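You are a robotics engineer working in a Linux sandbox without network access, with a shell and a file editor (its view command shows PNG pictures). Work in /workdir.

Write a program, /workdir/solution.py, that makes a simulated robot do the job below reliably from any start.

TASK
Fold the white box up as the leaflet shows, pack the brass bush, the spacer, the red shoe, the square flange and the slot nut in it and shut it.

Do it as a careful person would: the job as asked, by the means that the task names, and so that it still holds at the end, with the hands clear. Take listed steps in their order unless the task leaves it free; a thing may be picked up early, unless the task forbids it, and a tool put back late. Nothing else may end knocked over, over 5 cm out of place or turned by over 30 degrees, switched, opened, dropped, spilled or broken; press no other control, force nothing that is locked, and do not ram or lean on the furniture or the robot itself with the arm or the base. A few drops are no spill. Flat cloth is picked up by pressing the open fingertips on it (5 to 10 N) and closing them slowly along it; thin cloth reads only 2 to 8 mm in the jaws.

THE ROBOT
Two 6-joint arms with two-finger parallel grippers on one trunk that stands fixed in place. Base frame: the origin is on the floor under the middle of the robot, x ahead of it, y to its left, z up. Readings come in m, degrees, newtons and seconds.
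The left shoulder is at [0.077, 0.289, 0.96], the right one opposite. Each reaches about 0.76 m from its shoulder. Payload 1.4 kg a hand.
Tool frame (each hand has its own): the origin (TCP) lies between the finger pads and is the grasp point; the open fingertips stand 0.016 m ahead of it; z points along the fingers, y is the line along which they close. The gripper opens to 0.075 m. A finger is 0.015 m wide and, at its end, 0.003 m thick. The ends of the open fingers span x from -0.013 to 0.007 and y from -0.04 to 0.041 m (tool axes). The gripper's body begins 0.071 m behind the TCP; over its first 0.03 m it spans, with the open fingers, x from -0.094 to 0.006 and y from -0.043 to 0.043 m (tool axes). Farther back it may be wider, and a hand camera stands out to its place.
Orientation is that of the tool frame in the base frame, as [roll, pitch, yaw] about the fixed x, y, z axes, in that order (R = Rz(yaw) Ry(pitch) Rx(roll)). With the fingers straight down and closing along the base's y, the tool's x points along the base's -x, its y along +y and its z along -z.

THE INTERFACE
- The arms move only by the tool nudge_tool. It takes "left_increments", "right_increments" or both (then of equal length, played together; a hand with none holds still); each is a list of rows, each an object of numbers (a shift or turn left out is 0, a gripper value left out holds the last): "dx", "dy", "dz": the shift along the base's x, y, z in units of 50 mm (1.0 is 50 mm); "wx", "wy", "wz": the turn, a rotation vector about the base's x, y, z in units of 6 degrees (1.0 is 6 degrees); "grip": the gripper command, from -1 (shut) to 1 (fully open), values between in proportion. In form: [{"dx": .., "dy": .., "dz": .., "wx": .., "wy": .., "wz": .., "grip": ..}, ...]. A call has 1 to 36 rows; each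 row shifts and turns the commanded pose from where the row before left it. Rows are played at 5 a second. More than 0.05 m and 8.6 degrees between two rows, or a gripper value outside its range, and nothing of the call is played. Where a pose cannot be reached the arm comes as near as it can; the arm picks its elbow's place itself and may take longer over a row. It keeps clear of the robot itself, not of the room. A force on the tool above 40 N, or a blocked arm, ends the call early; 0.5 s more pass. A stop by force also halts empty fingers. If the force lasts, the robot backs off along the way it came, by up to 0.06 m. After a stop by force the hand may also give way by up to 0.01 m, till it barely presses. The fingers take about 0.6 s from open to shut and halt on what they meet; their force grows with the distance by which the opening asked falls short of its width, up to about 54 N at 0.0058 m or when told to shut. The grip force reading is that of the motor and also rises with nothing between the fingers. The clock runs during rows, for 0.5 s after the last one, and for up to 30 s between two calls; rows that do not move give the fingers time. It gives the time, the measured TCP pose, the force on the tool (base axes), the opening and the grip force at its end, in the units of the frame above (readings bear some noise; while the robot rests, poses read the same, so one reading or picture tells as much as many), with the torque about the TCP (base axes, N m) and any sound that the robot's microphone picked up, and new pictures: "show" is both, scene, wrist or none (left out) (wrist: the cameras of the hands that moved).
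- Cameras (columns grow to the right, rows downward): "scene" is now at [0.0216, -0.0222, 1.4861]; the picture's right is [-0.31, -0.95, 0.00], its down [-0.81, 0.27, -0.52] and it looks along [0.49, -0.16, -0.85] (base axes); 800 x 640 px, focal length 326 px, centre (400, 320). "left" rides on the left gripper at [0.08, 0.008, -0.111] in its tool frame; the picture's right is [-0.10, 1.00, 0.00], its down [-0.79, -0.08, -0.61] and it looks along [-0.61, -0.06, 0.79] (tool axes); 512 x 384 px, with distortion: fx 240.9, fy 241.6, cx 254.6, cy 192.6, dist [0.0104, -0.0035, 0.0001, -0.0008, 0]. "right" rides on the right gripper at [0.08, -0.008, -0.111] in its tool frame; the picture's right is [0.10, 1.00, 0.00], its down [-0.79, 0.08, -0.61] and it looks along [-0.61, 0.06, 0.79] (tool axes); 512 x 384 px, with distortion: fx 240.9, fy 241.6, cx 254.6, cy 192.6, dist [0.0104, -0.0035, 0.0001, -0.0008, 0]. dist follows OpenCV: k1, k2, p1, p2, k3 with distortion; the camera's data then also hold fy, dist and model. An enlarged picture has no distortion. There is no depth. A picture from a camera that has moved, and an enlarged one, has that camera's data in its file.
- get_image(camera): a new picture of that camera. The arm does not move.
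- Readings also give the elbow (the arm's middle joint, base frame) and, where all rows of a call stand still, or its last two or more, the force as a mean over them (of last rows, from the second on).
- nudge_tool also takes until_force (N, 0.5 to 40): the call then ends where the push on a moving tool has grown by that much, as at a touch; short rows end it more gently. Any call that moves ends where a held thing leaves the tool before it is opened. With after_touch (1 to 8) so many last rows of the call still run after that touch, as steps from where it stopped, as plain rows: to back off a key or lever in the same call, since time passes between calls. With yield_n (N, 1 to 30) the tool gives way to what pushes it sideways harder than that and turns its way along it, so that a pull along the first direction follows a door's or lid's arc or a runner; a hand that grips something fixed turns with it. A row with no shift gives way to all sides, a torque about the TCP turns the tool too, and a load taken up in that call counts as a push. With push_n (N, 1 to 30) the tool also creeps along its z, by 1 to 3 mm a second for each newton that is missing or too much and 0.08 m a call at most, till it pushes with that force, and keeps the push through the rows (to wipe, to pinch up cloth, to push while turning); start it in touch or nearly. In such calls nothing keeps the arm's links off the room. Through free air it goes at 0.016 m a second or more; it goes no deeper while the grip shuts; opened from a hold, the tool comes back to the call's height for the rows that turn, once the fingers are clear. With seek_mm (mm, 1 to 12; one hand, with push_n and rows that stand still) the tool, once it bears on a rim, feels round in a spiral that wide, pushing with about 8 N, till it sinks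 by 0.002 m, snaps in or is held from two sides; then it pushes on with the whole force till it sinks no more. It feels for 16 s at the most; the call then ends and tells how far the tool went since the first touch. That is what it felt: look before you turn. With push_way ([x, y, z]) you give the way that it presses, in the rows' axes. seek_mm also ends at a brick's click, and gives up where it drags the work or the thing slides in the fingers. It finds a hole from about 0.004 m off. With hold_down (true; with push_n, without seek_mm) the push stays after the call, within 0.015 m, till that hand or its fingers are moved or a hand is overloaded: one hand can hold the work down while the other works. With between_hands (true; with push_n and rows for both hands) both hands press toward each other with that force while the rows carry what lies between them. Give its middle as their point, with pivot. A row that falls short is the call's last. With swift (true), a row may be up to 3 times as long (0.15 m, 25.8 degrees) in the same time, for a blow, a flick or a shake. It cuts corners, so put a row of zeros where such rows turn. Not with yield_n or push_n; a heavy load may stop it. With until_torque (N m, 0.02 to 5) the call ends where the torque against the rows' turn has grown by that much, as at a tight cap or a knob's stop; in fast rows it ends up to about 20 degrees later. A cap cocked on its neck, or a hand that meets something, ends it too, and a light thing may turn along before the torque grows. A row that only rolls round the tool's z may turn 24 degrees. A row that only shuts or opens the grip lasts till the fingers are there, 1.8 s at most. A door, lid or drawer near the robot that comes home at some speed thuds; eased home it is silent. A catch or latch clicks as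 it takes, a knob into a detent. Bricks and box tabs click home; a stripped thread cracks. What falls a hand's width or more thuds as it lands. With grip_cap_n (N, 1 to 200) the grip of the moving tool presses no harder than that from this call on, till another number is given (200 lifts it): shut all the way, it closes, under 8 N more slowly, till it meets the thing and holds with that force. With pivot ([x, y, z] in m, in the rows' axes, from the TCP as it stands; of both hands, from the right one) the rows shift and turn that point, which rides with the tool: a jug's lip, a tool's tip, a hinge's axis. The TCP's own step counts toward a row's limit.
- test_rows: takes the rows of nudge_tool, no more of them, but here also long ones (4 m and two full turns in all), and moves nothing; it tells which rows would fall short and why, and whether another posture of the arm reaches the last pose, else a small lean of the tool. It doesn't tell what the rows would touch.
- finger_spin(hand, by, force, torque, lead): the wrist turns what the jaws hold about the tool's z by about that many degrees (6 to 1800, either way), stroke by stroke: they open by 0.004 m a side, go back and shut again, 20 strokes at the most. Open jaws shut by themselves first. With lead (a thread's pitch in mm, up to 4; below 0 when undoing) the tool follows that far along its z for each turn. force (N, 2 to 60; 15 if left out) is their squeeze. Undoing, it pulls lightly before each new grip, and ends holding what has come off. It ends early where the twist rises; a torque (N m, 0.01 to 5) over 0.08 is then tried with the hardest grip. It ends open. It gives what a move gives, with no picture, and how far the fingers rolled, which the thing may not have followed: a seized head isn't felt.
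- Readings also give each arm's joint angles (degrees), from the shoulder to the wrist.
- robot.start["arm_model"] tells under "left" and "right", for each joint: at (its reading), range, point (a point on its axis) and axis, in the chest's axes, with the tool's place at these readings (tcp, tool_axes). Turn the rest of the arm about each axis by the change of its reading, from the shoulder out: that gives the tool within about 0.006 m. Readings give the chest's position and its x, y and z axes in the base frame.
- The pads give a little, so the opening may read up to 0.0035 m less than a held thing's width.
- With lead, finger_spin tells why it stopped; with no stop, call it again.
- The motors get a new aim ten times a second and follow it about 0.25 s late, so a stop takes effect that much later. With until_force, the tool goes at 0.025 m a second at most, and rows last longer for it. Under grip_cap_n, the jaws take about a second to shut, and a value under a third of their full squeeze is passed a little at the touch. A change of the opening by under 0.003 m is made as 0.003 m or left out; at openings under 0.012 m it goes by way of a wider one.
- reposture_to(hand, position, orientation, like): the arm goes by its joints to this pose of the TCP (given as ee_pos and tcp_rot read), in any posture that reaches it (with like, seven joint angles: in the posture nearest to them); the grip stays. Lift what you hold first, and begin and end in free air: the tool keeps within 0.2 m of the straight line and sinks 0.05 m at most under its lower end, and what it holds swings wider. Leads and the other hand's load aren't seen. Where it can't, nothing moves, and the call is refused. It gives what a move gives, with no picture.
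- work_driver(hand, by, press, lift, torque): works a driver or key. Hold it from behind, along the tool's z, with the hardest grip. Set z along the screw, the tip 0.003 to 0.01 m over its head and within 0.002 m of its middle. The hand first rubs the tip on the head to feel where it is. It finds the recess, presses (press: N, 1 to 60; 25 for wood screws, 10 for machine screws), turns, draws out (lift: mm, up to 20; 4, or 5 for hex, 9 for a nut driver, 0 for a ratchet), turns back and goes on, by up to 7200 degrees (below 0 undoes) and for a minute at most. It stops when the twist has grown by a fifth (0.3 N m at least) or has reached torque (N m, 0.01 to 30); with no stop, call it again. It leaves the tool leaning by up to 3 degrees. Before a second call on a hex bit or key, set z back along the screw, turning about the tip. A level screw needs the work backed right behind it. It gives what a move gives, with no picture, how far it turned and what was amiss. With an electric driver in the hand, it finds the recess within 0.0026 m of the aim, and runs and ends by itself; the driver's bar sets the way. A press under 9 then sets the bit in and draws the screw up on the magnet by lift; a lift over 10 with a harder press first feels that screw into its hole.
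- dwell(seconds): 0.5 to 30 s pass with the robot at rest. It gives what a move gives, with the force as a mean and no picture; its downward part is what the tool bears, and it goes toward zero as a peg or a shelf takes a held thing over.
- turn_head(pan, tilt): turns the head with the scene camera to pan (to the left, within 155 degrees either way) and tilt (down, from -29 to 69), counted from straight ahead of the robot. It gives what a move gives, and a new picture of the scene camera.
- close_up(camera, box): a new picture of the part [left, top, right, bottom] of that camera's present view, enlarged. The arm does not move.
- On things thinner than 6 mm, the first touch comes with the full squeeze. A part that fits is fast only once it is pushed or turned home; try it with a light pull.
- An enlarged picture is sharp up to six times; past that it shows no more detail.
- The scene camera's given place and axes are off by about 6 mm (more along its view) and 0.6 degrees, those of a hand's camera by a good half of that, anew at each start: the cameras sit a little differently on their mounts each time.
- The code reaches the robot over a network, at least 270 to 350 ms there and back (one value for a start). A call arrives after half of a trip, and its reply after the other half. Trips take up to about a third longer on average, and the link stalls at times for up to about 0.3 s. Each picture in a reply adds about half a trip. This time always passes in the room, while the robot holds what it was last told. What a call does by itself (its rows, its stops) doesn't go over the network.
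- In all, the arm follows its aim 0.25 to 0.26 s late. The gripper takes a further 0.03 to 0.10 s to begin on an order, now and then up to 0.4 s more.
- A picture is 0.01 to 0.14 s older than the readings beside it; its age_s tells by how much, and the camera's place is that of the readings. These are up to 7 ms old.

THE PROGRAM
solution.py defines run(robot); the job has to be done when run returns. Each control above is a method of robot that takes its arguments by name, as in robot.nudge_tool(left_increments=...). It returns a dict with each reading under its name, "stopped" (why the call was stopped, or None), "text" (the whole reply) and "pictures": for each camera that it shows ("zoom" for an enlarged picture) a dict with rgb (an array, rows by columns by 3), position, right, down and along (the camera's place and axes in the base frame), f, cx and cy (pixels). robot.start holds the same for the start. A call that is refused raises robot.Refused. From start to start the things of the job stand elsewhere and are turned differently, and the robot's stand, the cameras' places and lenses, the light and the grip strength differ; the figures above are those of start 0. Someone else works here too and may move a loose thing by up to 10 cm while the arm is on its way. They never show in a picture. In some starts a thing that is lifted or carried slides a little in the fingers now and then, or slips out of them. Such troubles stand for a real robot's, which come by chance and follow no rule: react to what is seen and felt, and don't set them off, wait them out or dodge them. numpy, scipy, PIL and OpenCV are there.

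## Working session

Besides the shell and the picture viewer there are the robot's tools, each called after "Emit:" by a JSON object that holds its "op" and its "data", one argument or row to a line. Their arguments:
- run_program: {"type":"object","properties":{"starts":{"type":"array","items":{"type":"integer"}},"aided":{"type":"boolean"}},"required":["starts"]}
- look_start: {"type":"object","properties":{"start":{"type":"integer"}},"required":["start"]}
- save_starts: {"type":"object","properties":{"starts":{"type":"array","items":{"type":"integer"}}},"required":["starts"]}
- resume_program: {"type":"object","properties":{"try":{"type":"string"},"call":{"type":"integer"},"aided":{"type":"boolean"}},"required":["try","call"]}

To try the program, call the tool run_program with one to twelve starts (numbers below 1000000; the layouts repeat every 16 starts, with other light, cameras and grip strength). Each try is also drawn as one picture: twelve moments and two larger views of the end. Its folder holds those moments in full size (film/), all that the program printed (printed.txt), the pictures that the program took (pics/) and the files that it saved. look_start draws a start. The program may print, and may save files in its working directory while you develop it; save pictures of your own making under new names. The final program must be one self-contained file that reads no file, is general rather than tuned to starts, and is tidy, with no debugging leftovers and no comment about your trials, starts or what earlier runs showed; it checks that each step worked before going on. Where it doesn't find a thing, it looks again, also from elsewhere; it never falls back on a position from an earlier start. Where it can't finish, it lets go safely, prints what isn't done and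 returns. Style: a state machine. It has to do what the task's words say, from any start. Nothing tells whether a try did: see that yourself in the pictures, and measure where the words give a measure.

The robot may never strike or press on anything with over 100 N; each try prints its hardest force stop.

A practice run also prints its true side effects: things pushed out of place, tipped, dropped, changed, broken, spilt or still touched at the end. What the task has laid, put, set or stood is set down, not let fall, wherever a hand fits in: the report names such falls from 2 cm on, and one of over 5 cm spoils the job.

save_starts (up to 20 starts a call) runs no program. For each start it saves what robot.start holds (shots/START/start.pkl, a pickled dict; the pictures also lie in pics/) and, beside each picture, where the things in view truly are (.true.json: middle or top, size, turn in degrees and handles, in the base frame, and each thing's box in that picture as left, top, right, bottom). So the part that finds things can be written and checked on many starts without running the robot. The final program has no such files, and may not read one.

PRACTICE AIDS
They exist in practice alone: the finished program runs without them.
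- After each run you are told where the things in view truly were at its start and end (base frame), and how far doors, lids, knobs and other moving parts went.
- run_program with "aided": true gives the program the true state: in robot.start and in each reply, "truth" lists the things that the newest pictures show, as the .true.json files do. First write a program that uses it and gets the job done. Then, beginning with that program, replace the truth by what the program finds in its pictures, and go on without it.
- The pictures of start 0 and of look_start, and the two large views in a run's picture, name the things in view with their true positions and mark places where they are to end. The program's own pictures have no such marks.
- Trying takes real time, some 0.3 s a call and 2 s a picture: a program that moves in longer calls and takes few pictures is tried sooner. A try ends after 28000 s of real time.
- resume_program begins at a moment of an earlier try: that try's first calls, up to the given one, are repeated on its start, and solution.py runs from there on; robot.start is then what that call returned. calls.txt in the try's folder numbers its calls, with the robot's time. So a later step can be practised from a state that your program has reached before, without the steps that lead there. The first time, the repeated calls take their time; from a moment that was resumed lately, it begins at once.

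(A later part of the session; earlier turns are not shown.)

```bash
cd /workdir/dev; cat src/f_job.py
```

```text
# ------------------------------------------------------------------------------------------ states

class Job(Hands):
    """The states of the job. Each does one step and returns the next state."""

    def survey(self):
        """Finds the blank, the free part of the table and the parts, and picks where to work."""
        for arm in self.arms:
            self.park(arm)
        self.find_blank()
        self.find_line()
        x, y = np.clip(HANDY, self.edge + 0.088, self.edge + 0.18), min(-0.11, self.line - 0.26)
        self.goal = Box(x, y, 2, self.table)
        self.calibrate(self.right, [(x, y, 110, turn(Z, heading) @ ahead(lean)) for x, y, heading, lean in (
            (-60, -120, 0, 0), (-60, -60, 50, 15), (-90, -40, -30, 15))])
        level = self.box.R.T
        self.calibrate(self.left, [(x, y, 120, level @ turn(Z, heading) @ ahead(lean)) for x, y, heading, lean in (
            (-30, 260, -80, 10), (-90, 190, -45, 20), (-20, 180, -70, 35), (-130, 150, -15, 25))])
        return self.inspect

    def inspect(self):
        """Looks at the box and the parts with the arms out of the way, and picks the step that is due."""
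        for arm in self.arms:
            self.park(arm)
        self.locate()
        bent = self.box.angles
        swing, self.latched = self.box.slope("back"), self.latched and bent["front"] > 70
        if not self.latched:
            self.find_parts()
            if self.in_the_way():
                return self.make_room
            if self.off_place(1 if bent["far"] < 25 else 1.6):
                return self.place_blank
            steps = ((self.measured, self.measure),
                     (all(self.is_set(side, 6) for side in SIDES), self.fold_sides),
                     (min(bent["far front ear"], bent["near front ear"]) > 65, self.fold_front_ears),
                     (self.is_set("top"), self.crease_top),
                     (bent["front"] > 7, self.raise_front),
                     (False, self.roll_front))
        elif swing < 15:
            steps = ((not self.off_place(1.6), self.place_blank),
                     (min(bent["far back ear"], bent["near back ear"]) > 76, self.fold_back_ears),
                     (all(self.is_set(name, 3) for name in LID_FLAPS), self.fold_lid_flaps),
                     (False, self.raise_back))
        else:
            steps = ((self.erected, self.raise_back),
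                     (self.filled and swing > 60, self.pack),
                     (swing > 166 and min(bent[name] for name in LID_FLAPS) > 65, self.shut),
                     (self.pressed and swing > 174, self.press_lid))
        return next((state for done, state in steps if not done), None)

    def in_the_way(self):
        """The parts that stand where the blank or the hands will be; none is in the way in the far left corner."""
        places = {name: 1000 * (spot.p - self.goal.origin) for name, spot in self.parts.items()}
        return sorted((name for name, (x, y, _) in places.items() if y < (140 if x > 200 else 232)),
                      key=lambda name: (self.tries[name] // 2, -places[name][1]))

    def make_room(self):
        """Sets a part aside that stands where the blank is to be folded."""
        rows = np.arange(self.goal.origin[1] + 0.245, self.line - 0.01, 0.075)[:2]
        places = [vec(x, y, self.table) for y in rows for x in self.edge + 0.036 + 0.012 * np.arange(26)]
        places.sort(key=lambda place: abs(place[0] - 0.42) + place[1])
        if not any(self.set_aside(name, places) for name in self.in_the_way()):
            raise Setback(f"no hand can move the {self.in_the_way()[0]} aside")
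        return self.inspect

    def place_blank(self):
        """Drags the blank to where both arms reach it, or turns it there about a pinned point."""
        if self.awkward:
            self.goal = self.goal.changed((np.clip(HANDY - self.goal.origin[0], -0.004, 0.004), 0, 0))
            self.awkward = False
        pivot = vec(0, 60 if self.box.angles["front"] < 45 else 15, 0)
        shift, spin = self.goal.place(pivot) - self.box.place(pivot), self.goal.yaw - self.box.yaw
        if np.linalg.norm(shift) > 0.02 or abs(spin) < 3:
            self.drag(pivot, shift, 0)
        else:
            self.hold(self.left, *pivot[:2], 4)
            self.drag(pivot, 0 * shift, spin)
            self.rise(self.left, 80)
        return self.inspect

    def measure(self):
        """Learns the errors of both arms in the postures in which they will work."""
        right, left = (functools.partial(self.inward, arm) for arm in (self.right, self.left))
        self.calibrate(self.right, [
            (0, -230, 90, right(0)), (-90, -200, 80, tilt(-X, 10) @ right(5)), (-90, -60, 110, right(20)),
            (90, -60, 110, tilt(X, 12) @ right(25)), (0, -270, 90, tilt(Y, 15) @ ahead(15))])
        self.calibrate(self.left, [
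            (-40, 140, 110, tilt(-Y, 10) @ ahead(15)), (-90, 130, 100, left(10)), (0, 100, 110, left(25)),
            (90, 110, 110, tilt(X, 20) @ left(25)), (0, 80, 100, tilt(-Y, 35) @ ahead(15)),
            (-60, 40, 100, turn(Z, 40) @ left(25)), (0, 150, 80, ahead(25))])
        self.measured = True
        return self.inspect

    def fold_sides(self):
        """Curls both sides up, then presses them flat, so that they spring back to upright."""
        arm = self.right
        for side in SIDES:
            self.bend(arm, side, self.curl, [self.inward(arm, lean) for lean in (10, 20, 0, 28)],
                      lambda: self.box.angles[side] > 58)
        self.park(arm)
        self.hold(self.left, 0, 66)
        for side in SIDES:
            self.bend(arm, side, self.sweep, [self.inward(arm, lean) for lean in (28, 20, 38)],
                      lambda: self.is_set(side))
        self.rise(self.left, 80)
        return self.inspect

    def fold_front_ears(self):
        self.hold(self.right, 0, -60)
        for side in SIDES:
            if self.box.angles[side + " front ear"] < 70:
                self.fold_ear(self.left, side, "front", 152)
        self.rise(self.right, 80)
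        return self.inspect

    def crease_top(self):
        """Curls the edge of the inner wall off the table, and by it folds the inner wall over onto the front wall."""
        least = min(self.box.slope("top") + 3, 10)
        self.hold(self.right, 0, -66)
        self.bend(self.left, "top", self.curl, [ahead(lean) for lean in (15, 22, 30, 38)],
                  lambda: self.box.slope("top") > least, once=True)
        self.knead(35, 113, 88)
        self.expect(top=30, inner=10)
        self.locate_by(self.left, "top")
        if self.box.slope("top") < 24:
            raise Setback("the inner wall has not come up")
        self.knead(0, -45, 145)
        self.rise(self.right, 80)
        self.expect(top=68, inner=10)
        return self.inspect

    def raise_front(self):
        """Lifts the front wall by the inner wall, so that a finger can get under it."""
        def way(option, front, gap, clear=0, pull=0):
            base, share = option
            lean = min(self.box.slope("top"), 74) - 90 + share * front
            R = tilt(Y, lean) @ base
            foot = PANELS["front"].hinge + WALL * (cos(front) * Y + sin(front) * Z)
            return self.box.way(foot + (28 + clear) * (cos(lean) * Z - sin(lean) * Y), R, fingertip(R),
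                                pull * (cos(front) * Z - sin(front) * Y), gap)

        arm = self.left
        self.hold(self.right, 0, -32)
        options = [(ahead(lean), share) for share in (0.8, 0.6, 0.4) for lean in (18, 26, 34)]
        option = self.posture(arm, options,
                              lambda option: [way(option, 0, 40, 60), way(option, 0, 40), way(option, 48, 40)])
        self.approach(arm, way(option, 0, 40, 60))
        self.move(arm, [way(option, 0, 40), way(option, 0, 0)], rest=4, grip_cap_n=20)
        self.move(arm, [way(option, front, None, pull=2) for front in (10, 20, 30, 40, 48)], rest=2)
        self.move(arm, [way(option, 35, None), way(option, 22, None)] + [way(option, 22, 40)] * 3
                  + [way(option, 22, 40, 45)], grip_cap_n=200)
        self.rise(arm, 25)
        self.rise(self.right, 80)
        self.expect(front=20)
        return self.inspect

    def roll_front(self):
        """Pushes the front wall up, rolls the inner wall down over the ears and squeezes its tabs into the slots."""
        def way(base, y, height, gap, push=4, slant=45, down=0, jaws=None):
            R = tilt(-Y, slant) @ base
            return self.box.way(vec(0, y, height), R, fingertip(R, gap / 2), -push * Y - down * Z,
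                                gap if jaws is None else jaws)

        arm = self.left
        self.hold(self.right, 0, -60)
        base = self.posture(arm, [ahead(lean) for lean in (10, 18, 26, 34)], lambda R: [
            way(R, 130, 3, OPEN), way(R, 81, 38, OPEN), way(R, 83, 5, 10, slant=0), way(R, 83, 80, 30, slant=0)])
        self.approach(arm, way(base, 150, 75, OPEN, 0))
        self.move(arm, [way(base, y, height, OPEN, push) for y, height, push in (
            (146, 12, 0), (143, 1, 0), (127, 1, 1), (118, 5, 4), (110, 16, 4), (102, 26, 4), (92, 32, 4), (81, 35, 4))],
            step=15, rest=2)
        if self.box.local(arm.finger(OPEN / 2))[1] > 102:
            raise Setback("the front wall has not come up")
        self.move(arm, [way(base, 82, 35, gap, 3) for gap in (66, 58, 50, 43)])
        self.move(arm, [way(base, 83, height, gap, 3, slant, down) for slant, gap, height, down in (
            (33, 39, 31, 1), (20, 36, 26, 3), (10, 33, 22, 6), (0, 30, 17, 10))], swing=5)
        self.move(arm, [way(base, 83, 17, gap, 1, 0, 7) for gap in (26, 26, 25)])
        heard = self.clicks
        for cap in (6, 4, 8):
            self.move(arm, [way(base, 84, 13, 24, 0, 0)] * 2 + [way(base, 83, 14, 10, 0, -2, jaws=0)],
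                      rest=4, grip_cap_n=200)
            self.move(arm, [way(base, 83, 11, 10, 0, 0, 8, jaws=0)], rest=5, grip_cap_n=cap)
            if self.clicks > heard:
                break
        else:
            self.move(arm, [way(base, 90, 25, gap, 0, 0) for gap in (24, 50, OPEN, OPEN)], grip_cap_n=200)
            self.rise(arm, 80)
            raise Setback("the tabs have not clicked home")
        self.latched = True
        self.expect(**TRAY)
        self.move(arm, [way(base, 90, 25, 24, 0, 0)], grip_cap_n=200)
        self.rise(arm, 80)
        self.rise(self.right, 80)
        return self.inspect

    def fold_back_ears(self):
        self.clamp()
        for side in SIDES:
            if self.box.angles[side + " back ear"] < 80:
                self.fold_ear(self.right, side, "back", 156)
        self.unclamp()
        return self.inspect

    def fold_lid_flaps(self):
        """Sets the wings so far in that they enter by themselves; the tuck keeps its spring, which holds the lid."""
        name = next(name for name in LID_FLAPS if not self.is_set(name))
        options = [ahead(lean) for lean in (10, 18, 26)] if name == "tuck" else [
            self.inward(self.right, lean) for lean in (0, 10, -10, 20)]
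        self.bend(self.right, name, self.curl, options, lambda: self.is_set(name))
        return self.inspect

    def raise_back(self):
        """Stands the back wall up, first by the lid and then from behind. Let go, it springs half way back."""
        arm = self.right
        self.clamp()
        if self.box.slope("back") < 15:
            self.lift_lid()
        R = self.posture(arm, [tilt(Y, 34) @ ahead(lean) for lean in (10, 0, 20, 30)],
                         lambda R: [self.on_lid(R, 20, 118), self.on_lid(R, 89, 118), self.on_lid(R, 90, -10)])
        self.stand_lid(R)
        self.move(arm, [self.on_lid(R, swing, reach, push=push) for swing, reach, push in (
            (98, 60, 1), (94, 10, 2), (90, -10, 3), (90, -10, 6))], step=15, rest=3)
        self.move(arm, [self.on_lid(R, 90, 10)] + [self.on_lid(R, swing, 118) for swing in range(90, 35, -6)]
                  + [self.on_lid(R, 36, 118, away=30)], step=15)
        self.rise(arm, 70)
        self.unclamp()
        self.erected = True
        self.expect(back=42, lid=4)
        return self.inspect

    def pack(self):
        """Lays one more part in the box.

        One that no hand can bring to its place is first fetched nearer; one that fails twice lets the others go first.
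        """
        def fetch(name):
            away = min(np.linalg.norm(self.parts[name].p - place) for place in relay)
            return away > 0.02 and self.set_aside(name, relay)

        def astray(name):
            return np.linalg.norm(self.box.local(self.parts[name].p)[:2] - PARTS[name].slot) > 10

        self.find_parts()
        relay = [self.box.place(vec(x, y, 0)) for y in (160, 200) for x in (-20, 30, -50)]
        for name in sorted(PARTS, key=lambda name: self.tries[name] // 2):
            if name in self.unsettled or not self.packed(name):
                if self.lay_in(name, 7) or not self.packed(name, slack=12) and fetch(name) or self.lay_in(name, 130):
                    return self.inspect
        self.filled = all(self.packed(name, slack=9) for name in PARTS)
        if self.filled:
            return self.shut
        if any(self.lay_in(name, 7) for name in filter(self.packed, PARTS) if astray(name)):
            return self.inspect
        raise Setback("no hand can bring the remaining parts into the box")

    def shut(self):
        """Takes the lid over until the wings are in, and holds it with one right finger, the other behind the box.

        Until the lid is nearly down it is pushed far from its crease, where the box does not slide away.
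        """
        arm, rest, self.pressed = self.right, min(self.box.slope("back"), 140), False
        R, flat = self.posture(arm, [[tilt(Y, slant) @ ahead(lean) for slant in (34, 16)] for lean in (10, 0, 20, 30)],
                               lambda option: [self.on_lid(option[0], swing, 118) for swing in (rest, 89, 157)]
                               + [self.on_lid(option[1], 157, 62, OPEN)])
        if rest < 100:
            self.clamp()
        self.stand_lid(R)
        if rest < 100:
            self.unclamp()
        self.move(arm, [self.on_lid(R, swing, 118, push=1) for swing in np.arange(157, max(rest, 100), -5)[::-1]],
                  step=15)
        self.move(arm, [self.on_lid(flat, 157, 62, gap, 2) for gap in (0, 15, 30, 45, 60, OPEN, OPEN)], step=10, rest=2)
        self.expect(back=90, lid=63, **{side + " back ear": 90 for side in SIDES})
        self.locate()
        self.move(arm, [self.on_lid(R, 155, 66, OPEN, 2)], step=10, swing=4, rest=2)
        self.locate()
        return self.tuck_in

    def tuck_in(self):
        """The left fingers fold the tuck down by its edge and guide it in, while the right hand presses the lid."""
        def guide(R, y, z, push=0):
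            return self.box.way(vec(0, y, z), R, fingertip(R, -3), -push * Y, 0)

        def straddle(swing, push, backing):
            return self.on_lid(tilt(Y, 0.8 * (155 - swing)) @ base, swing, 67 + 0.15 * (swing - 155),
                               OPEN, push, 0, backing)

        arm, swing, base = self.left, np.clip(self.box.slope("back"), 146, 160), self.box.R.T @ self.right.aim.R
        crease = PANELS["back"].hinge + WALL * Z + LID * turn(-X, swing) @ -Y
        slopes = np.linspace(swing + self.box.angles["tuck"], 275, 7)
        path = [crease + FLAPS["tuck"].length * turn(-X, slope) @ -Y - 13 * Z for slope in slopes]
        R = self.posture(arm, [tilt(-Y, 25) @ ahead(lean) for lean in (18, 26, 34)],
                         lambda R: [guide(R, 120, 110), guide(R, 60, 55)])
        self.travel(arm, guide(R, path[0][1] + 25, path[0][2]))
        self.move(arm, [guide(R, y, z, push) for (_, y, z), push in zip(path, np.linspace(0, 3, 7))], step=8, rest=2,
                  along=[straddle(swing + 3, push, push - 1) for push in np.linspace(2, 3.5, 7)])
        self.move(arm, [guide(R, y, z, 3) for y, z in ((58, 64), (61, 60), (64, 59), (69, 59))], step=8, rest=2,
                  along=[straddle(swing, 6, 2.5) for swing in (163, 167, 171, 174)])
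        self.move(arm, [guide(R, 78, 60), guide(R, 95, 66)], along=[straddle(174, 4, 1), straddle(175, 4, 0)])
        self.move(self.right, [straddle(180, 5, 0)], rest=3)
        self.rise(self.right, 60)
        self.rise(arm, 60)
        self.expect(back=88, lid=92, tuck=88)
        return self.inspect

    def press_lid(self):
        """Presses the lid down until it is level with the front wall, on which the other finger comes to stand."""
        def way(R, height, push=0):
            return self.box.way(vec(0, 76, height), R, fingertip(R, 15), -push * Z, 30)

        arm, top = self.left, WALL + CARD
        R = self.posture(arm, [tilt(Y, 3) @ ahead(lean) for lean in (18, 26, 34, 42)],
                         lambda R: [way(R, top), way(R, top + 55)])
        self.travel(arm, way(R, top + 55), grip_cap_n=200)
        self.move(arm, [way(R, top + height) for height in (24, 16, 8, 4, 0, -3)] + [way(R, top - 1, 10)], rest=4)
        self.pressed = self.box.local(arm.finger(15))[2] < top + 6
        self.rise(arm, 55)
        if not self.pressed:
            raise Setback("the lid does not go down")
        self.expect(back=88, lid=92)
        return self.inspect

    def recover(self):
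        self.let_go()
        return self.inspect if self.goal else self.survey

    def give_up(self):
        """Lets go, takes the hands clear and tells what is not done."""
        for step in (self.let_go, *(functools.partial(self.park, arm) for arm in self.arms)):
            with contextlib.suppress(*TROUBLES):
                step()
        folding = [] if self.latched else ["folding the box up"]
        packing = [f"packing the {name}" for name in PARTS if folding or not self.packed(name, slack=9)]
        print("Not done:", ", ".join([*folding, *packing, "shutting the box"]))


# What a state may end with and still be tried again: a setback, or a reckoning that an odd picture has upset.
TROUBLES = Setback, ArithmeticError, LookupError, ValueError, cv2.error

# How often a state may be entered before the job is given up; 8 times if it is not named.
PATIENCE = {"inspect": 100, "recover": 24, "make_room": 16, "pack": 24, "place_blank": 12, "fold_lid_flaps": 12}


def run(robot):
    job, visits = Job(robot), Counter()
    state = job.survey
    while state:
        visits[state.__name__] += 1
        if visits[state.__name__] > PATIENCE.get(state.__name__, 8):
            state = job.give_up
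        try:
            state = state()
        except TROUBLES as trouble:
            print(f"{state.__name__}: {trouble}")
            state = job.recover
```

```bash
cd /workdir/dev; cat src/e_job.py
```

```text
# ------------------------------------------------------------------------------------------ skills

HANDY = 0.41  # how far ahead of the robot both arms work best on the box


class Hands(Eyes):
    """What the hands can do to the box and the parts."""

    def __init__(self, robot):
        super().__init__(robot)
        self.carried = self.goal = None
        self.measured = self.latched = self.erected = self.filled = self.pressed = False
        self.unsettled = set()  # parts that were lifted and not set down by hand
        self.tries = Counter()  # tries at each part since it was last set down

    def off_place(self, slack):
        """Whether the box has to be moved; the farther out its goal is, the less it may stand beyond it."""
        x, y, _ = self.box.origin - self.goal.origin
        beyond = np.interp(self.goal.origin[0], (HANDY, HANDY + 0.03), (0.015, 0.009))
        errors = -x / 0.008, x / beyond, abs(y) / 0.015, abs(self.box.yaw - self.goal.yaw) / 4
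        return max(errors) > slack or self.awkward

    def posture(self, arm, options, needs):
        """The first of the options for which the arm easily reaches all ways that needs(option) gives."""
        margins = []
        for option in options:
            margins.append(arm.margin(needs(option)))
            if margins[-1] > 12:
                return option
        if max(margins) < 0:
            raise self.out_of_reach(arm)
        return options[int(np.argmax(margins))]

    def inward(self, arm, lean):
        """Jaws across the box, fingers leaning from the arm's own end of the box toward its middle."""
        own = Y if arm is self.left else -Y
        return tilt(-own, lean) @ hanging(own)

    def approach(self, arm, way, flap=None):
        """Travels to a way over the box and looks at the box from there."""
        self.travel(arm, way, rest=2, grip_cap_n=200)
        self.locate_by(arm, flap)

    def calibrate(self, arm, spots):
        """Learns the arm's errors from hand camera pictures of the blank, taken at (x, y, z, orientation)."""
        for *point, R in spots:
            way = self.box.way(vec(*point), R, fingertip(R), gap=OPEN)
            if arm.margin([way]) > 3:
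                self.travel(arm, way, rest=2)
                self.check_hand(arm)
        self.park(arm)

    def touch(self, arm, way, heights, y=0.0, ground=CARD):
        """Lowers a fingertip through heights to the ground, till the arm bears on it; learns the height there."""
        step = arm.give(way(ground), 7)
        depths = 1.6 * step - 1.5 + np.clip(step, 1.2, 3) * np.arange(6)
        ways = [way(height) for height in (*heights, *np.arange(heights[-1] - 4, ground - depths[0], -4))]
        for depth in depths:
            self.move(arm, [*ways, way(ground - depth)], rest=1)
            ways = []
            if arm.effort()[2] < -10 * arm.vigour:
                return arm.feel(self.table + ground / 1000, y)
        raise Setback(f"the {arm.name} hand does not find the card")

    def hold(self, arm, x, y, push=18):
        """Pins the card to the table with the shut fingers."""
        def way(R, height, push=0):
            return self.box.way(vec(x, y, height), R, fingertip(R), -push * Z, 0)

        options = [tilt(X, ahead) @ self.inward(arm, lean) for lean in (43, 35) for ahead in (0, 12, 24)]
        R = self.posture(arm, options, lambda R: [way(R, 0), way(R, 90)])
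        self.approach(arm, way(R, 90))
        deep = CARD - max(arm.give(way(R, CARD), 9), 4)
        self.move(arm, [way(R, height) for height in (15, *np.arange(8, deep, -4), deep, deep)]
                  + [way(R, CARD - 1, push)])
        if push > 10:
            arm.feel(self.table + CARD / 1000)

    def clamp(self):
        """Holds the box by pinching the front wall with the left hand, one finger standing on the floor."""
        def way(R, height, gap, push=0):
            return self.box.way(vec(0, 78, height), R, fingertip(R), -push * Z, gap)

        arm = self.left
        R = self.posture(arm, [ahead(lean) for lean in (18, 26, 34)], lambda R: [way(R, 0, 0), way(R, 90, 0)])
        self.approach(arm, way(R, 90, 36))
        self.move(arm, [way(R, 35, 36), way(R, 30, 24), way(R, 8, 24), way(R, 6, 0)], rest=4, grip_cap_n=10)
        if not 6 < arm.gap < 14:
            raise Setback("the front wall is not in the jaws")
        self.move(arm, [way(R, 5, 0, 3), way(R, 5, 0, 15)])

    def unclamp(self):
        arm = self.left
        self.move(arm, [Way(arm.aim.p + 0.002 * Z, arm.aim.R, gap) for gap in (0, 0, 24)], rest=3)
        steps = vec(0, 2, 56), vec(0, 110, 85)
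        self.move(arm, [Way(arm.aim.p + self.box.R @ step / 1000, arm.aim.R) for step in steps], grip_cap_n=200)

    def drag(self, pivot, shift, spin):
        """Draws the blank along with the right fingertips: by a shift, and by a turn about one of its points."""
        def way(R, share, height=CARD - 0.3, push=0, pull=0):
            box, soon = (self.box.moved(pivot, part * shift, part * spin) for part in (share, share + 0.01))
            spot = vec(0, -240 if spin else -100, height)
            force = pull * unit(soon.place(spot) - box.place(spot)) @ box.R - push * Z
            return box.way(spot, R, fingertip(R), force, 0)

        arm = self.right
        options = [turn(Z, heading) @ ahead(lean) for lean in (0, 14, 28) for heading in (0, 25, -25)]
        R = self.posture(arm, options, lambda R: [way(R, share, height) for share in (0, 1) for height in (0, 70)])
        self.travel(arm, way(R, 0, 70))
        self.touch(arm, functools.partial(way, R, 0), (15, 8))
        self.move(arm, [way(R, 0, push=15)] + [way(R, share, push=15, pull=8) for share in np.linspace(0, 1, 9)],
                  step=10, rest=2)
        self.move(arm, [way(R, 1, push=15)], rest=1)
        self.box = self.box.moved(pivot, shift, spin)
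        self.rise(arm, 70)

    def rocking(self, flap, R, behind, rock, gap, push=17, height=CARD - 0.3, jaws=None, brace=0):
        """The way at which one finger stands behind a crease and the hand is rocked so that the other is lifted."""
        rocked, foot = tilt(flap.out, rock) @ R, flap.hinge * (1, 1, 0) - behind * flap.out + height * Z
        tip = fingertip(rocked, -np.sign(R[:, 1] @ flap.out) * gap / 2)
        return self.box.way(foot, rocked, tip, -push * Z - brace * flap.out, jaws)

    def curl(self, arm, flap, R, angle):
        """Bends a flap farther with one hand, by one stroke; true if the jaws were felt to hold it to the end.

        One finger stands on the card behind the crease and the other is drawn against the flap. The hand
        rocks on the standing finger, which lifts the flap by its edge. A flap that is steep enough slides
        on the finger, and the closing jaws take it over.
        """
        length, flat = flap.length, angle < 15
        outer = np.sign(R[:, 1] @ flap.out)
        overhangs = self.box.place(flap.hinge + length * flap.out)[0] < self.edge - 0.005
        rock = min(angle - 55, 12) if angle > 55 else -6 if overhangs else -4
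        behind = min(OPEN * cos(rock) - 6 - length * cos(angle), flap.room)
        way = functools.partial(self.rocking, flap, R, behind)
        most = min(40, 30 + 2 * angle, np.degrees(np.arcsin(min((length - 14) / behind, 1))))
        most = next((rock for rock in np.arange(most, 14, -3) if arm.margin([way(rock, 60), way(rock, 30)]) > 2), 14)
        self.touch(arm, lambda height: way(rock, OPEN, 0, height, OPEN), (length * sin(angle) + 25, 14, 8),
                   -outer * OPEN / 2)
        self.move(arm, [way(rock, OPEN)], rest=1)
        foot, free = (self.box.local(arm.finger(side * OPEN / 2)) for side in (-outer, outer))
        rock, behind = max(rock, np.degrees((free - foot)[2] / OPEN)) + 0.5, (flap.hinge - foot) @ flap.out
        push = 17 + np.clip(arm.give(way(rock, OPEN), 10) - 5, 0, 4)
        way = functools.partial(self.rocking, flap, R, behind, brace=flap.brace, push=push)
        contact, least = length * sin(angle - rock) - behind * sin(rock), max(behind - length + 12, 16)
        touch = min(behind * cos(rock) + length * cos(angle - rock), OPEN)
        held = False
        with contextlib.suppress(Slip):
            self.move(arm, [way(rock, touch)] * 3 + [way(rock, touch, jaws=touch - (7 if angle < 45 else 3))], rest=3,
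                      grip_cap_n=11 if flat or angle > 35 and flap.brace > 1 else 8)
            if flat and arm.squeeze < 2.5:
                raise Slip("the fingers slide on the card")
            span = arm.gap - length * cos(angle - rock) if angle < 45 else behind
            rocks = np.linspace(rock, most, 8)[1:]
            lifts = np.minimum((contact + span * sin(rocks)) / length, 1)
            gaps = np.maximum(span * cos(rocks) + length * np.sqrt(1 - lifts ** 2), least)
            stroke = list(zip(rocks, gaps))
            if lifts[-1] > 0.85:
                stroke += [(most, gap) for gap in np.linspace(gaps[-1], least, 5)[1:]]
            stroke = stroke[:1] + [(rock, gap) for rock, gap in stroke[1:] if flap.press
                                   or gap > span * cos(rock) + length * cos(flap.peak - rock)]
            rock, gap = stroke[-1]
            self.move(arm, [way(*step, jaws=step[1] - 6) for step in stroke], rest=1, holding=True)
            held = arm.squeeze > 2.5
            if flap.press and not flap.brace > 1 and behind > 2 - length * cos(flap.peak) and arm.gap < least + 6:
                point = flap.hinge + (length - 12) * (cos(flap.peak) * flap.out + sin(flap.peak) * Z) + CARD / 2 * Z
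                self.move(arm, [self.box.way(point, R, fingertip(R, outer * gap / 2), -flap.press * Z)],
                          rest=2, swing=5)
                self.move(arm, [way(rock, gap, push=10, brace=0)], swing=5)
        if not held:
            arm.vigour = min(arm.vigour + 0.08, 1)
        way = functools.partial(way, brace=0)
        self.move(arm, [way(rock, opening, push=8, jaws=opening) for opening in np.arange(OPEN, arm.gap - 1, -12)[::-1]]
                  + [way(rock, OPEN, push=0, jaws=OPEN), way(rock / 2, OPEN, push=0, height=length + 10)],
                  grip_cap_n=200)
        return held

    def sweep(self, arm, flap, R, first):
        """Takes a flap whose edge is up over to its peak with one finger: first by its edge, then by its back."""
        out, length, hand = flap.out, flap.length, tilt(flap.out, -8) @ R
        under, start = np.clip(length * sin(first) - 4, 3, 14), max(first - 10, 0)

        def way(angle, push=0, clear=0, height=0):
            along, behind = cos(angle) * out + sin(angle) * Z, sin(angle) * out - cos(angle) * Z
            point = flap.hinge + length * along - under * Z if angle < 90 else (
                flap.hinge + (length - np.interp(angle, (100, 150), (13, 7))) * along)
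            against = out if angle < 90 else behind
            point = np.maximum(point + CARD / 2 * behind + clear * against, (-np.inf, -np.inf, -1.5)) + height * Z
            return self.box.way(point, hand, fingertip(hand, np.sign(R[:, 1] @ out) * OPEN / 2), -push * against, OPEN)

        self.move(arm, [way(start, 0, 6 + first / 8, height) for height in (35, 9, 1.5, 0)])
        self.move(arm, [way(angle, 6 if 35 < angle < 75 else 5) for angle in (start, *np.arange(start, flap.peak, 10))],
                  step=15, rest=1)
        self.move(arm, [way(flap.peak, flap.press)], rest=2)
        self.move(arm, [way(angle, 0, 4) for angle in np.linspace(flap.peak - 10, set_after(flap.peak) - 15, 6)])
        self.rise(arm, 50)

    def knead(self, x, pin, last):
        """Takes the inner wall up by its edge and pushes it over, from close to its crease, to the angle last.

        The left fingers, shut and slanted, work at x, while the right hand pins the card at y = pin.
        Pushed from so close, the lower of the top strip's two creases gives way even if it is the stiffer one.
        """
        def way(base, point, slant, force):
            R = tilt(-Y, slant) @ base
            return self.box.way(flap.hinge + x * X + point, R, fingertip(R, -3), force, 0)

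        def by_edge(base, angle, push=0, clear=0, height=0):
            slant, under = np.interp(angle, (10, 45), (22, 45)), np.interp(angle, (0, 40), (3, 8))
            y, z = flap.length * cos(angle) - under * sin(slant - 15), flap.length * sin(angle) - under
            low = 6 * sin(slant) - CARD / 2
            return way(base, vec(0, y + 2 + clear, max(z, low) + height), slant, -push * (Y + (z < low) * Z))

        def by_back(base, angle, push=0, clear=0):
            along, behind = cos(angle) * Y + sin(angle) * Z, sin(angle) * Y - cos(angle) * Z
            return way(base, np.interp(angle, (50, 145), (16, 19)) * along + CARD / 2 * behind + clear * Y, 45,
                       -push * behind)

        arm, flap = self.left, FLAPS["top"]
        start = np.clip(self.box.slope("top") - 12, 0, 40)
        base = self.posture(arm, [ahead(lean) for lean in (15, 22, 8, 30)],
                            lambda R: [by_edge(R, 0, 0, 8, 70), by_edge(R, 0), by_back(R, last)])
        self.travel(arm, by_edge(base, start, 0, 20, 70))
        self.rise(self.right, 80)
        self.hold(self.right, 0, pin, 20)
        self.approach(arm, by_edge(base, start, 0, 8, 70))
        if start < 8:
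            self.touch(arm, lambda height: by_edge(base, 0, 0, 8, height), (35, 14, 8), 3, 0)
        else:
            self.move(arm, [by_edge(base, start, 0, 8, height) for height in (35, 9, 0)])
        self.move(arm, [by_edge(base, angle, 5) for angle in (start, start, start, *np.arange(start, 46, 7))], step=15)
        self.move(arm, [by_back(base, angle, np.interp(angle, (35, 60), (5, 12)))
                        for angle in np.linspace(35, last, last // 9)], step=10, rest=2)
        self.move(arm, [by_back(base, angle, 0, 2) for angle in np.linspace(last - 10, 30, 6)]
                  + [by_back(base, 30, 0, 22)])
        self.rise(arm, 55)

    def bend(self, arm, name, stroke, options, done, once=False):
        """Works on a flap, stroke by stroke, until done() holds or, with once, until one stroke has held.

        The hand's view cannot call off the first stroke.
        """
        def way(R, rock, height):
            return self.box.way(flap.hinge + height * Z, tilt(flap.out, rock) @ R, fingertip(R), gap=OPEN)

        flap = FLAPS[name]
        R = self.posture(arm, options, lambda R: [way(R, -8, 0), way(R, 26, 15)])
        due, held = not done(), False
        for _ in range(9):
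            self.approach(arm, arm.above(way(R, 0, 0), 75), name)
            if self.off_place(3):
                raise Setback("the box has left its place")
            if done() and not due or once and held:
                return
            due, held = False, stroke(arm, flap, R, self.box.slope(name))
        raise Setback(f"the {name} does not stay bent")

    def is_set(self, name, slack=0):
        """Whether a flap keeps the angle that it needs; of a side, the ears must have given way as well."""
        ears = [abs(self.box.angles[f"{name} {end} ear"]) for end in ("front", "back") if name in SIDES]
        return self.box.slope(name) > FLAPS[name].enough - slack and (not ears or max(ears) > 27 - slack)

    def fold_ear(self, arm, side, end, peak):
        """Takes an ear round, first with the outer finger, then with the inner one, and pinches it against its side."""
        name, lean = f"{side} {end} ear", self.box.angles[side]
        outward, hinge, flat = PANELS[side].out, PANELS[name].hinge, PANELS[name].out
        root = hinge + 16 * (cos(lean) * outward + sin(lean) * Z)
        inward = cos(lean) * Z - sin(lean) * outward

        def way(R, angle, finger, clear=0, height=0, radius=37):
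            along, behind = cos(angle) * flat + sin(angle) * inward, sin(angle) * flat - cos(angle) * inward
            point, gap = root + radius * along + (clear + 3 + 4 * sin(angle)) * behind, 50 if finger > 0 else 70
            point[2] = root[2] + height
            return self.box.way(point, R, fingertip(R, finger * np.sign(R[:, 1] @ outward) * gap / 2), gap=gap)

        def pinch(R, gap):
            return self.box.way(root - 34 * flat - max(gap - 6, 0) / 2 * outward, R, fingertip(R), gap=gap)

        def upright(R, height, away=0):
            point = height * Z + (85 + away) * outward + 45 * flat
            return self.box.way(point, R, fingertip(R, np.sign(R[:, 1] @ outward) * 35), gap=70)

        first = self.box.angles[name]
        options = [tilt(-outward, tip) @ self.inward(arm, lean) for tip in (6, 0, -6, 12) for lean in (40, 30, 45)]
        R = self.posture(arm, options, lambda R: [way(R, first, 1, 18, 65), way(R, first, 1, 18), pinch(R, 0),
                                                  way(R, 15, -1, radius=70), way(R, 140, -1), way(R, 90, -1, 10, 65)])
        self.approach(arm, way(R, first, 1, 18, 65))
        self.move(arm, [way(R, first, 1, 18)] * 2 + [way(R, angle, 1) for angle in np.linspace(first, 105, 9)]
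                  + [way(R, 70, 1), way(R, 20, 1, radius=70)], step=15)
        self.move(arm, [way(R, 15, -1, radius=70)] + [way(R, angle, -1) for angle in range(35, 141, 15)], step=15)
        self.move(arm, [pinch(R, CARD + 40 * np.tan(np.radians(180 - peak)))], rest=4)
        self.move(arm, [way(R, angle, -1) for angle in (140, 130, 115, 95, 75)])
        self.rise(arm, 55)
        if not self.latched:
            self.move(arm, [upright(R, 71, 25), upright(R, 36, 25), upright(R, 36), upright(R, 36), upright(R, 36, 25)])
            self.rise(arm, 45)
        self.expect(**{name: set_after(peak)})

    def lift_lid(self):
        """Lifts the lid by its far wing, so that a finger can get under it."""
        def way(R, angle, gap, height=0):
            along, up = sin(angle) * Z - cos(angle) * Y, cos(angle) * Z + sin(angle) * Y
            return self.box.way(PANELS["back"].hinge + 79 * X + 150 * along + 22 * up + height * Z,
                                R, vec(0, 0, 8), gap=gap)

        arm, first = self.right, self.box.angles["back"]
        options = [tilt(X, tip) @ self.inward(arm, lean) for tip in (5, 10) for lean in (10, 0, 20)]
        R = self.posture(arm, options, lambda R: [way(R, 0, 30), way(R, 0, 30, 70), way(R, 65, 30), way(R, 65, 30, 50)])
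        self.approach(arm, way(R, first, 30, 70))
        self.move(arm, [way(R, first, 30)] * 2 + [way(R, first, 0)], rest=5, grip_cap_n=8)
        self.move(arm, [way(R, angle, None) for angle in np.arange(first + 5, 70, 6)], step=15, rest=1)
        self.move(arm, [way(R, angle, None) for angle in range(60, 30, -6)] + [way(R, 32, 30)] * 3,
                  step=15, grip_cap_n=200)
        self.rise(arm, 90)
        self.park(arm)
        self.expect(back=18, lid=6)
        self.locate()

    def on_lid(self, R, swing, reach, gap=0, push=0, away=0, backing=0):
        """The way at which the right hand's front finger pushes the lid, which has swung up this far with the back."""
        along, behind, back = turn(-X, swing) @ -Y, turn(-X, swing) @ -Z, min(swing, 90)
        edge = PANELS["back"].hinge + WALL * (sin(back) * Z - cos(back) * Y) + LID * along + 2 * behind
        point = edge - (LID - reach) * turn(-X, max(swing, 73)) @ -Y - away * Y
        point[2] = max(point[2], 8)
        way = self.box.way(point, R, fingertip(R, gap / 2 + 2), -push * behind, gap)
        return way._replace(load=way.load + self.box.way(point, R, fingertip(R, -gap / 2), backing * Y).load)

    def stand_lid(self, R):
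        """Gets the right fingers under the edge of the lifted lid and pushes it a little past upright."""
        rest = min(self.box.slope("back"), 140)
        start = self.on_lid(R, rest, 118, away=30)
        arc = [self.on_lid(R, swing, 118, push=int(swing > 90)) for swing in np.arange(rest, 101, 6)]
        self.travel(self.right, self.right.above(start, 70))
        self.move(self.right, [start, *arc], step=15, rest=1)

    def route(self, name, targets, fits):
        """An arm and a grip that can take a part to the first possible of the targets, or None.

        A target is a place and the headings that the hand may have there; fits(spot) tells where the part may stand.
        Square grips that leave the joints room come first; after repeated failures other grips take their turn.
        """
        part, spot, edges = PARTS[name], self.parts[name], self.box.edges()
        others = np.vstack([self.box.place(edges[edges[:, 2] > 8]), vec(self.edge, self.line, self.table) + NEIGHBOURS,
                            *(crown(other, at) for other, at in self.parts.items() if other != name)])

        def best(arm, place, headings, lean, gap, room):
            """The heading that leaves the hand and the joints the most room, and how many degrees the joints have."""
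            options = [(0, 0, None)]
            for heading in headings:
                way = grip(place, heading, lean, min(gap, OPEN))
                spare = min(clearance(way, others) - room, 8)
                margin = arm.margin([way, arm.above(way, 70)]) if spare > 0 and arm.margin([way]) > 3 else 0
                if margin > 3:
                    options.append((min(spare, margin - 3), margin, heading))
            return max(options)[:0:-1]

        takings, ways_across = [], (0,) if part.round else (0, 90)
        for lean, across, arm in itertools.product((21, 28, 35, 41, 47, 51), ways_across, self.arms):
            ray = spot.p - arm.points[0]
            radial = np.degrees(np.arctan2(ray[1], ray[0]))
            square = radial + wrap(spot.yaw + across - radial, 180)
            choices = [radial + vec(0, 25, -25, 50, -50, 75, -75)] if part.round else [
                square + vec(0, 180, -180), square + vec(15, -15)]
            for askew, headings in enumerate(choices):
                heading, margin = best(arm, spot.p, headings, lean, part.span(across) + 22, 2)
                if margin:
                    takings.append(((margin < 12) + (lean > 50) + 2 * askew, arm, lean, across, heading))
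        takings = deque(sorted(takings, key=lambda taking: taking[0]))
        takings.rotate(-2 * max(self.tries[name] - 1, 0))
        for (place, headings), (_, arm, lean, across, heading) in itertools.product(targets, takings):
            fitting = [final for final in headings if fits(Spot(place, final - across))]
            final, margin = best(arm, place, fitting, lean, part.span(across) + 8, -1)
            if margin:
                return arm, lean, across, heading, place, final
        return None

    def transfer(self, name, targets, fits):
        """Moves a part to one of the targets; false if none can be reached."""
        route = self.route(name, targets, fits)
        if not route:
            return False
        arm, lean, across, heading, place, final = route
        part, before = PARTS[name], self.parts[name]
        self.tries[name] += 1
        wide = min(part.span(across) + 22, OPEN)
        self.travel(arm, arm.above(grip(before.p, heading, lean, wide), 70), rest=2, grip_cap_n=200)
        for height in (28, 0):
            spot = self.find_part(name, arm, 0.012 + 0.004 * self.tries[name])
            taking = grip(spot.p, heading + (0 if part.round else wrap(spot.yaw - before.yaw, 90)), lean, wide)
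            self.move(arm, [arm.above(taking, height + 25), arm.above(taking, height)], step=15, rest=2)
        self.move(arm, [taking._replace(gap=0)], rest=4)
        if arm.gap < 10:
            raise Setback(f"the {name} is not in the jaws")
        self.carried = arm, taking._replace(gap=None)
        self.unsettled.add(name)
        self.move(arm, [arm.above(self.carried[1], 64)], holding=True)
        self.set_down(arm, grip(place, final, lean, None))
        self.parts[name] = Spot(place, final - across)
        self.unsettled.remove(name)
        del self.tries[name]
        return True

    def set_down(self, arm, way):
        """Carries a part just over the walls to a way, where it is lowered at once and let go."""
        self.travel(arm, arm.above(way, 64), [arm.above(way, height) for height in (62, 46, 30)], holding=True)
        self.move(arm, [arm.above(way, -1)], step=15, rest=2, holding=True)
        self.carried = None
        self.move(arm, [arm.aim._replace(gap=arm.gap + 10)], rest=3)
        self.rise(arm, 70)

    def let_go(self):
        """Puts back a part that is still in the jaws, opens the hands and lifts them clear."""
        if self.carried:
            (arm, way), self.carried = self.carried, None
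            if arm.gap > 10:
                self.rise(arm, max(1000 * (way.p - arm.aim.p)[2] + 64, 5))
                self.set_down(arm, way)
        for arm in sorted(self.arms, key=lambda arm: -arm.aim.p[2]):
            height = 1000 * (arm.aim.p[2] - self.table)
            if height < 150:
                self.move(arm, [arm.aim._replace(gap=arm.gap + 30 * (arm.gap > 1), load=np.zeros(6))],
                          rest=2, grip_cap_n=200)
                self.rise(arm, max(120 - height, 40))

    def packed(self, name, spot=None, slack=0):
        """Whether a part lies in the box and leaves room for the wings and the tuck."""
        outline = self.box.local(crown(name, spot or self.parts[name]))[:, :2]
        return np.all(np.abs(outline + (0, 7)) < vec(75, 70) + slack)

    def roomy(self, name, room):
        """A test of whether a part, at a spot, stays some millimetres clear of the other parts."""
        others = [(crown(other, spot) @ CIRCLE.T).max(0) for other, spot in self.parts.items() if other != name]
        return lambda spot: ((crown(name, spot) @ CIRCLE.T).min(0) - others).max(1).min() > room / 1000

    def lay_in(self, name, reach):
        """Moves a part to the nearest free place within reach (mm) of its own in the box; false if there is none."""
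        def fits(spot):
            return self.packed(name, spot, -4) and roomy(spot)

        part, box, roomy = PARTS[name], self.box, self.roomy(name, 3)
        shifts = sorted(grid((-96, 97), (-96, 97), CARD, 4 if reach < 20 else 8), key=np.linalg.norm)
        places = (box.place((*part.slot, 0) + shift) for shift in shifts if np.linalg.norm(shift) < reach)
        free = (place for place in places if fits(Spot(place, box.yaw)) or fits(Spot(place, box.yaw + 90)))
        headings = box.yaw + (vec(0, 12, -12) if part.round else vec(0)) + vec(0, -90)[:, None] * (reach > 20)
        return self.transfer(name, [(place, np.unique(headings)) for place in itertools.islice(free, 30)], fits)

    def set_aside(self, name, places):
        """Moves a part to the first of the places that has room for it; false if it cannot be done."""
        return self.transfer(name, [(place, (0, -20, 20, -40)) for place in places], self.roomy(name, 8))
```

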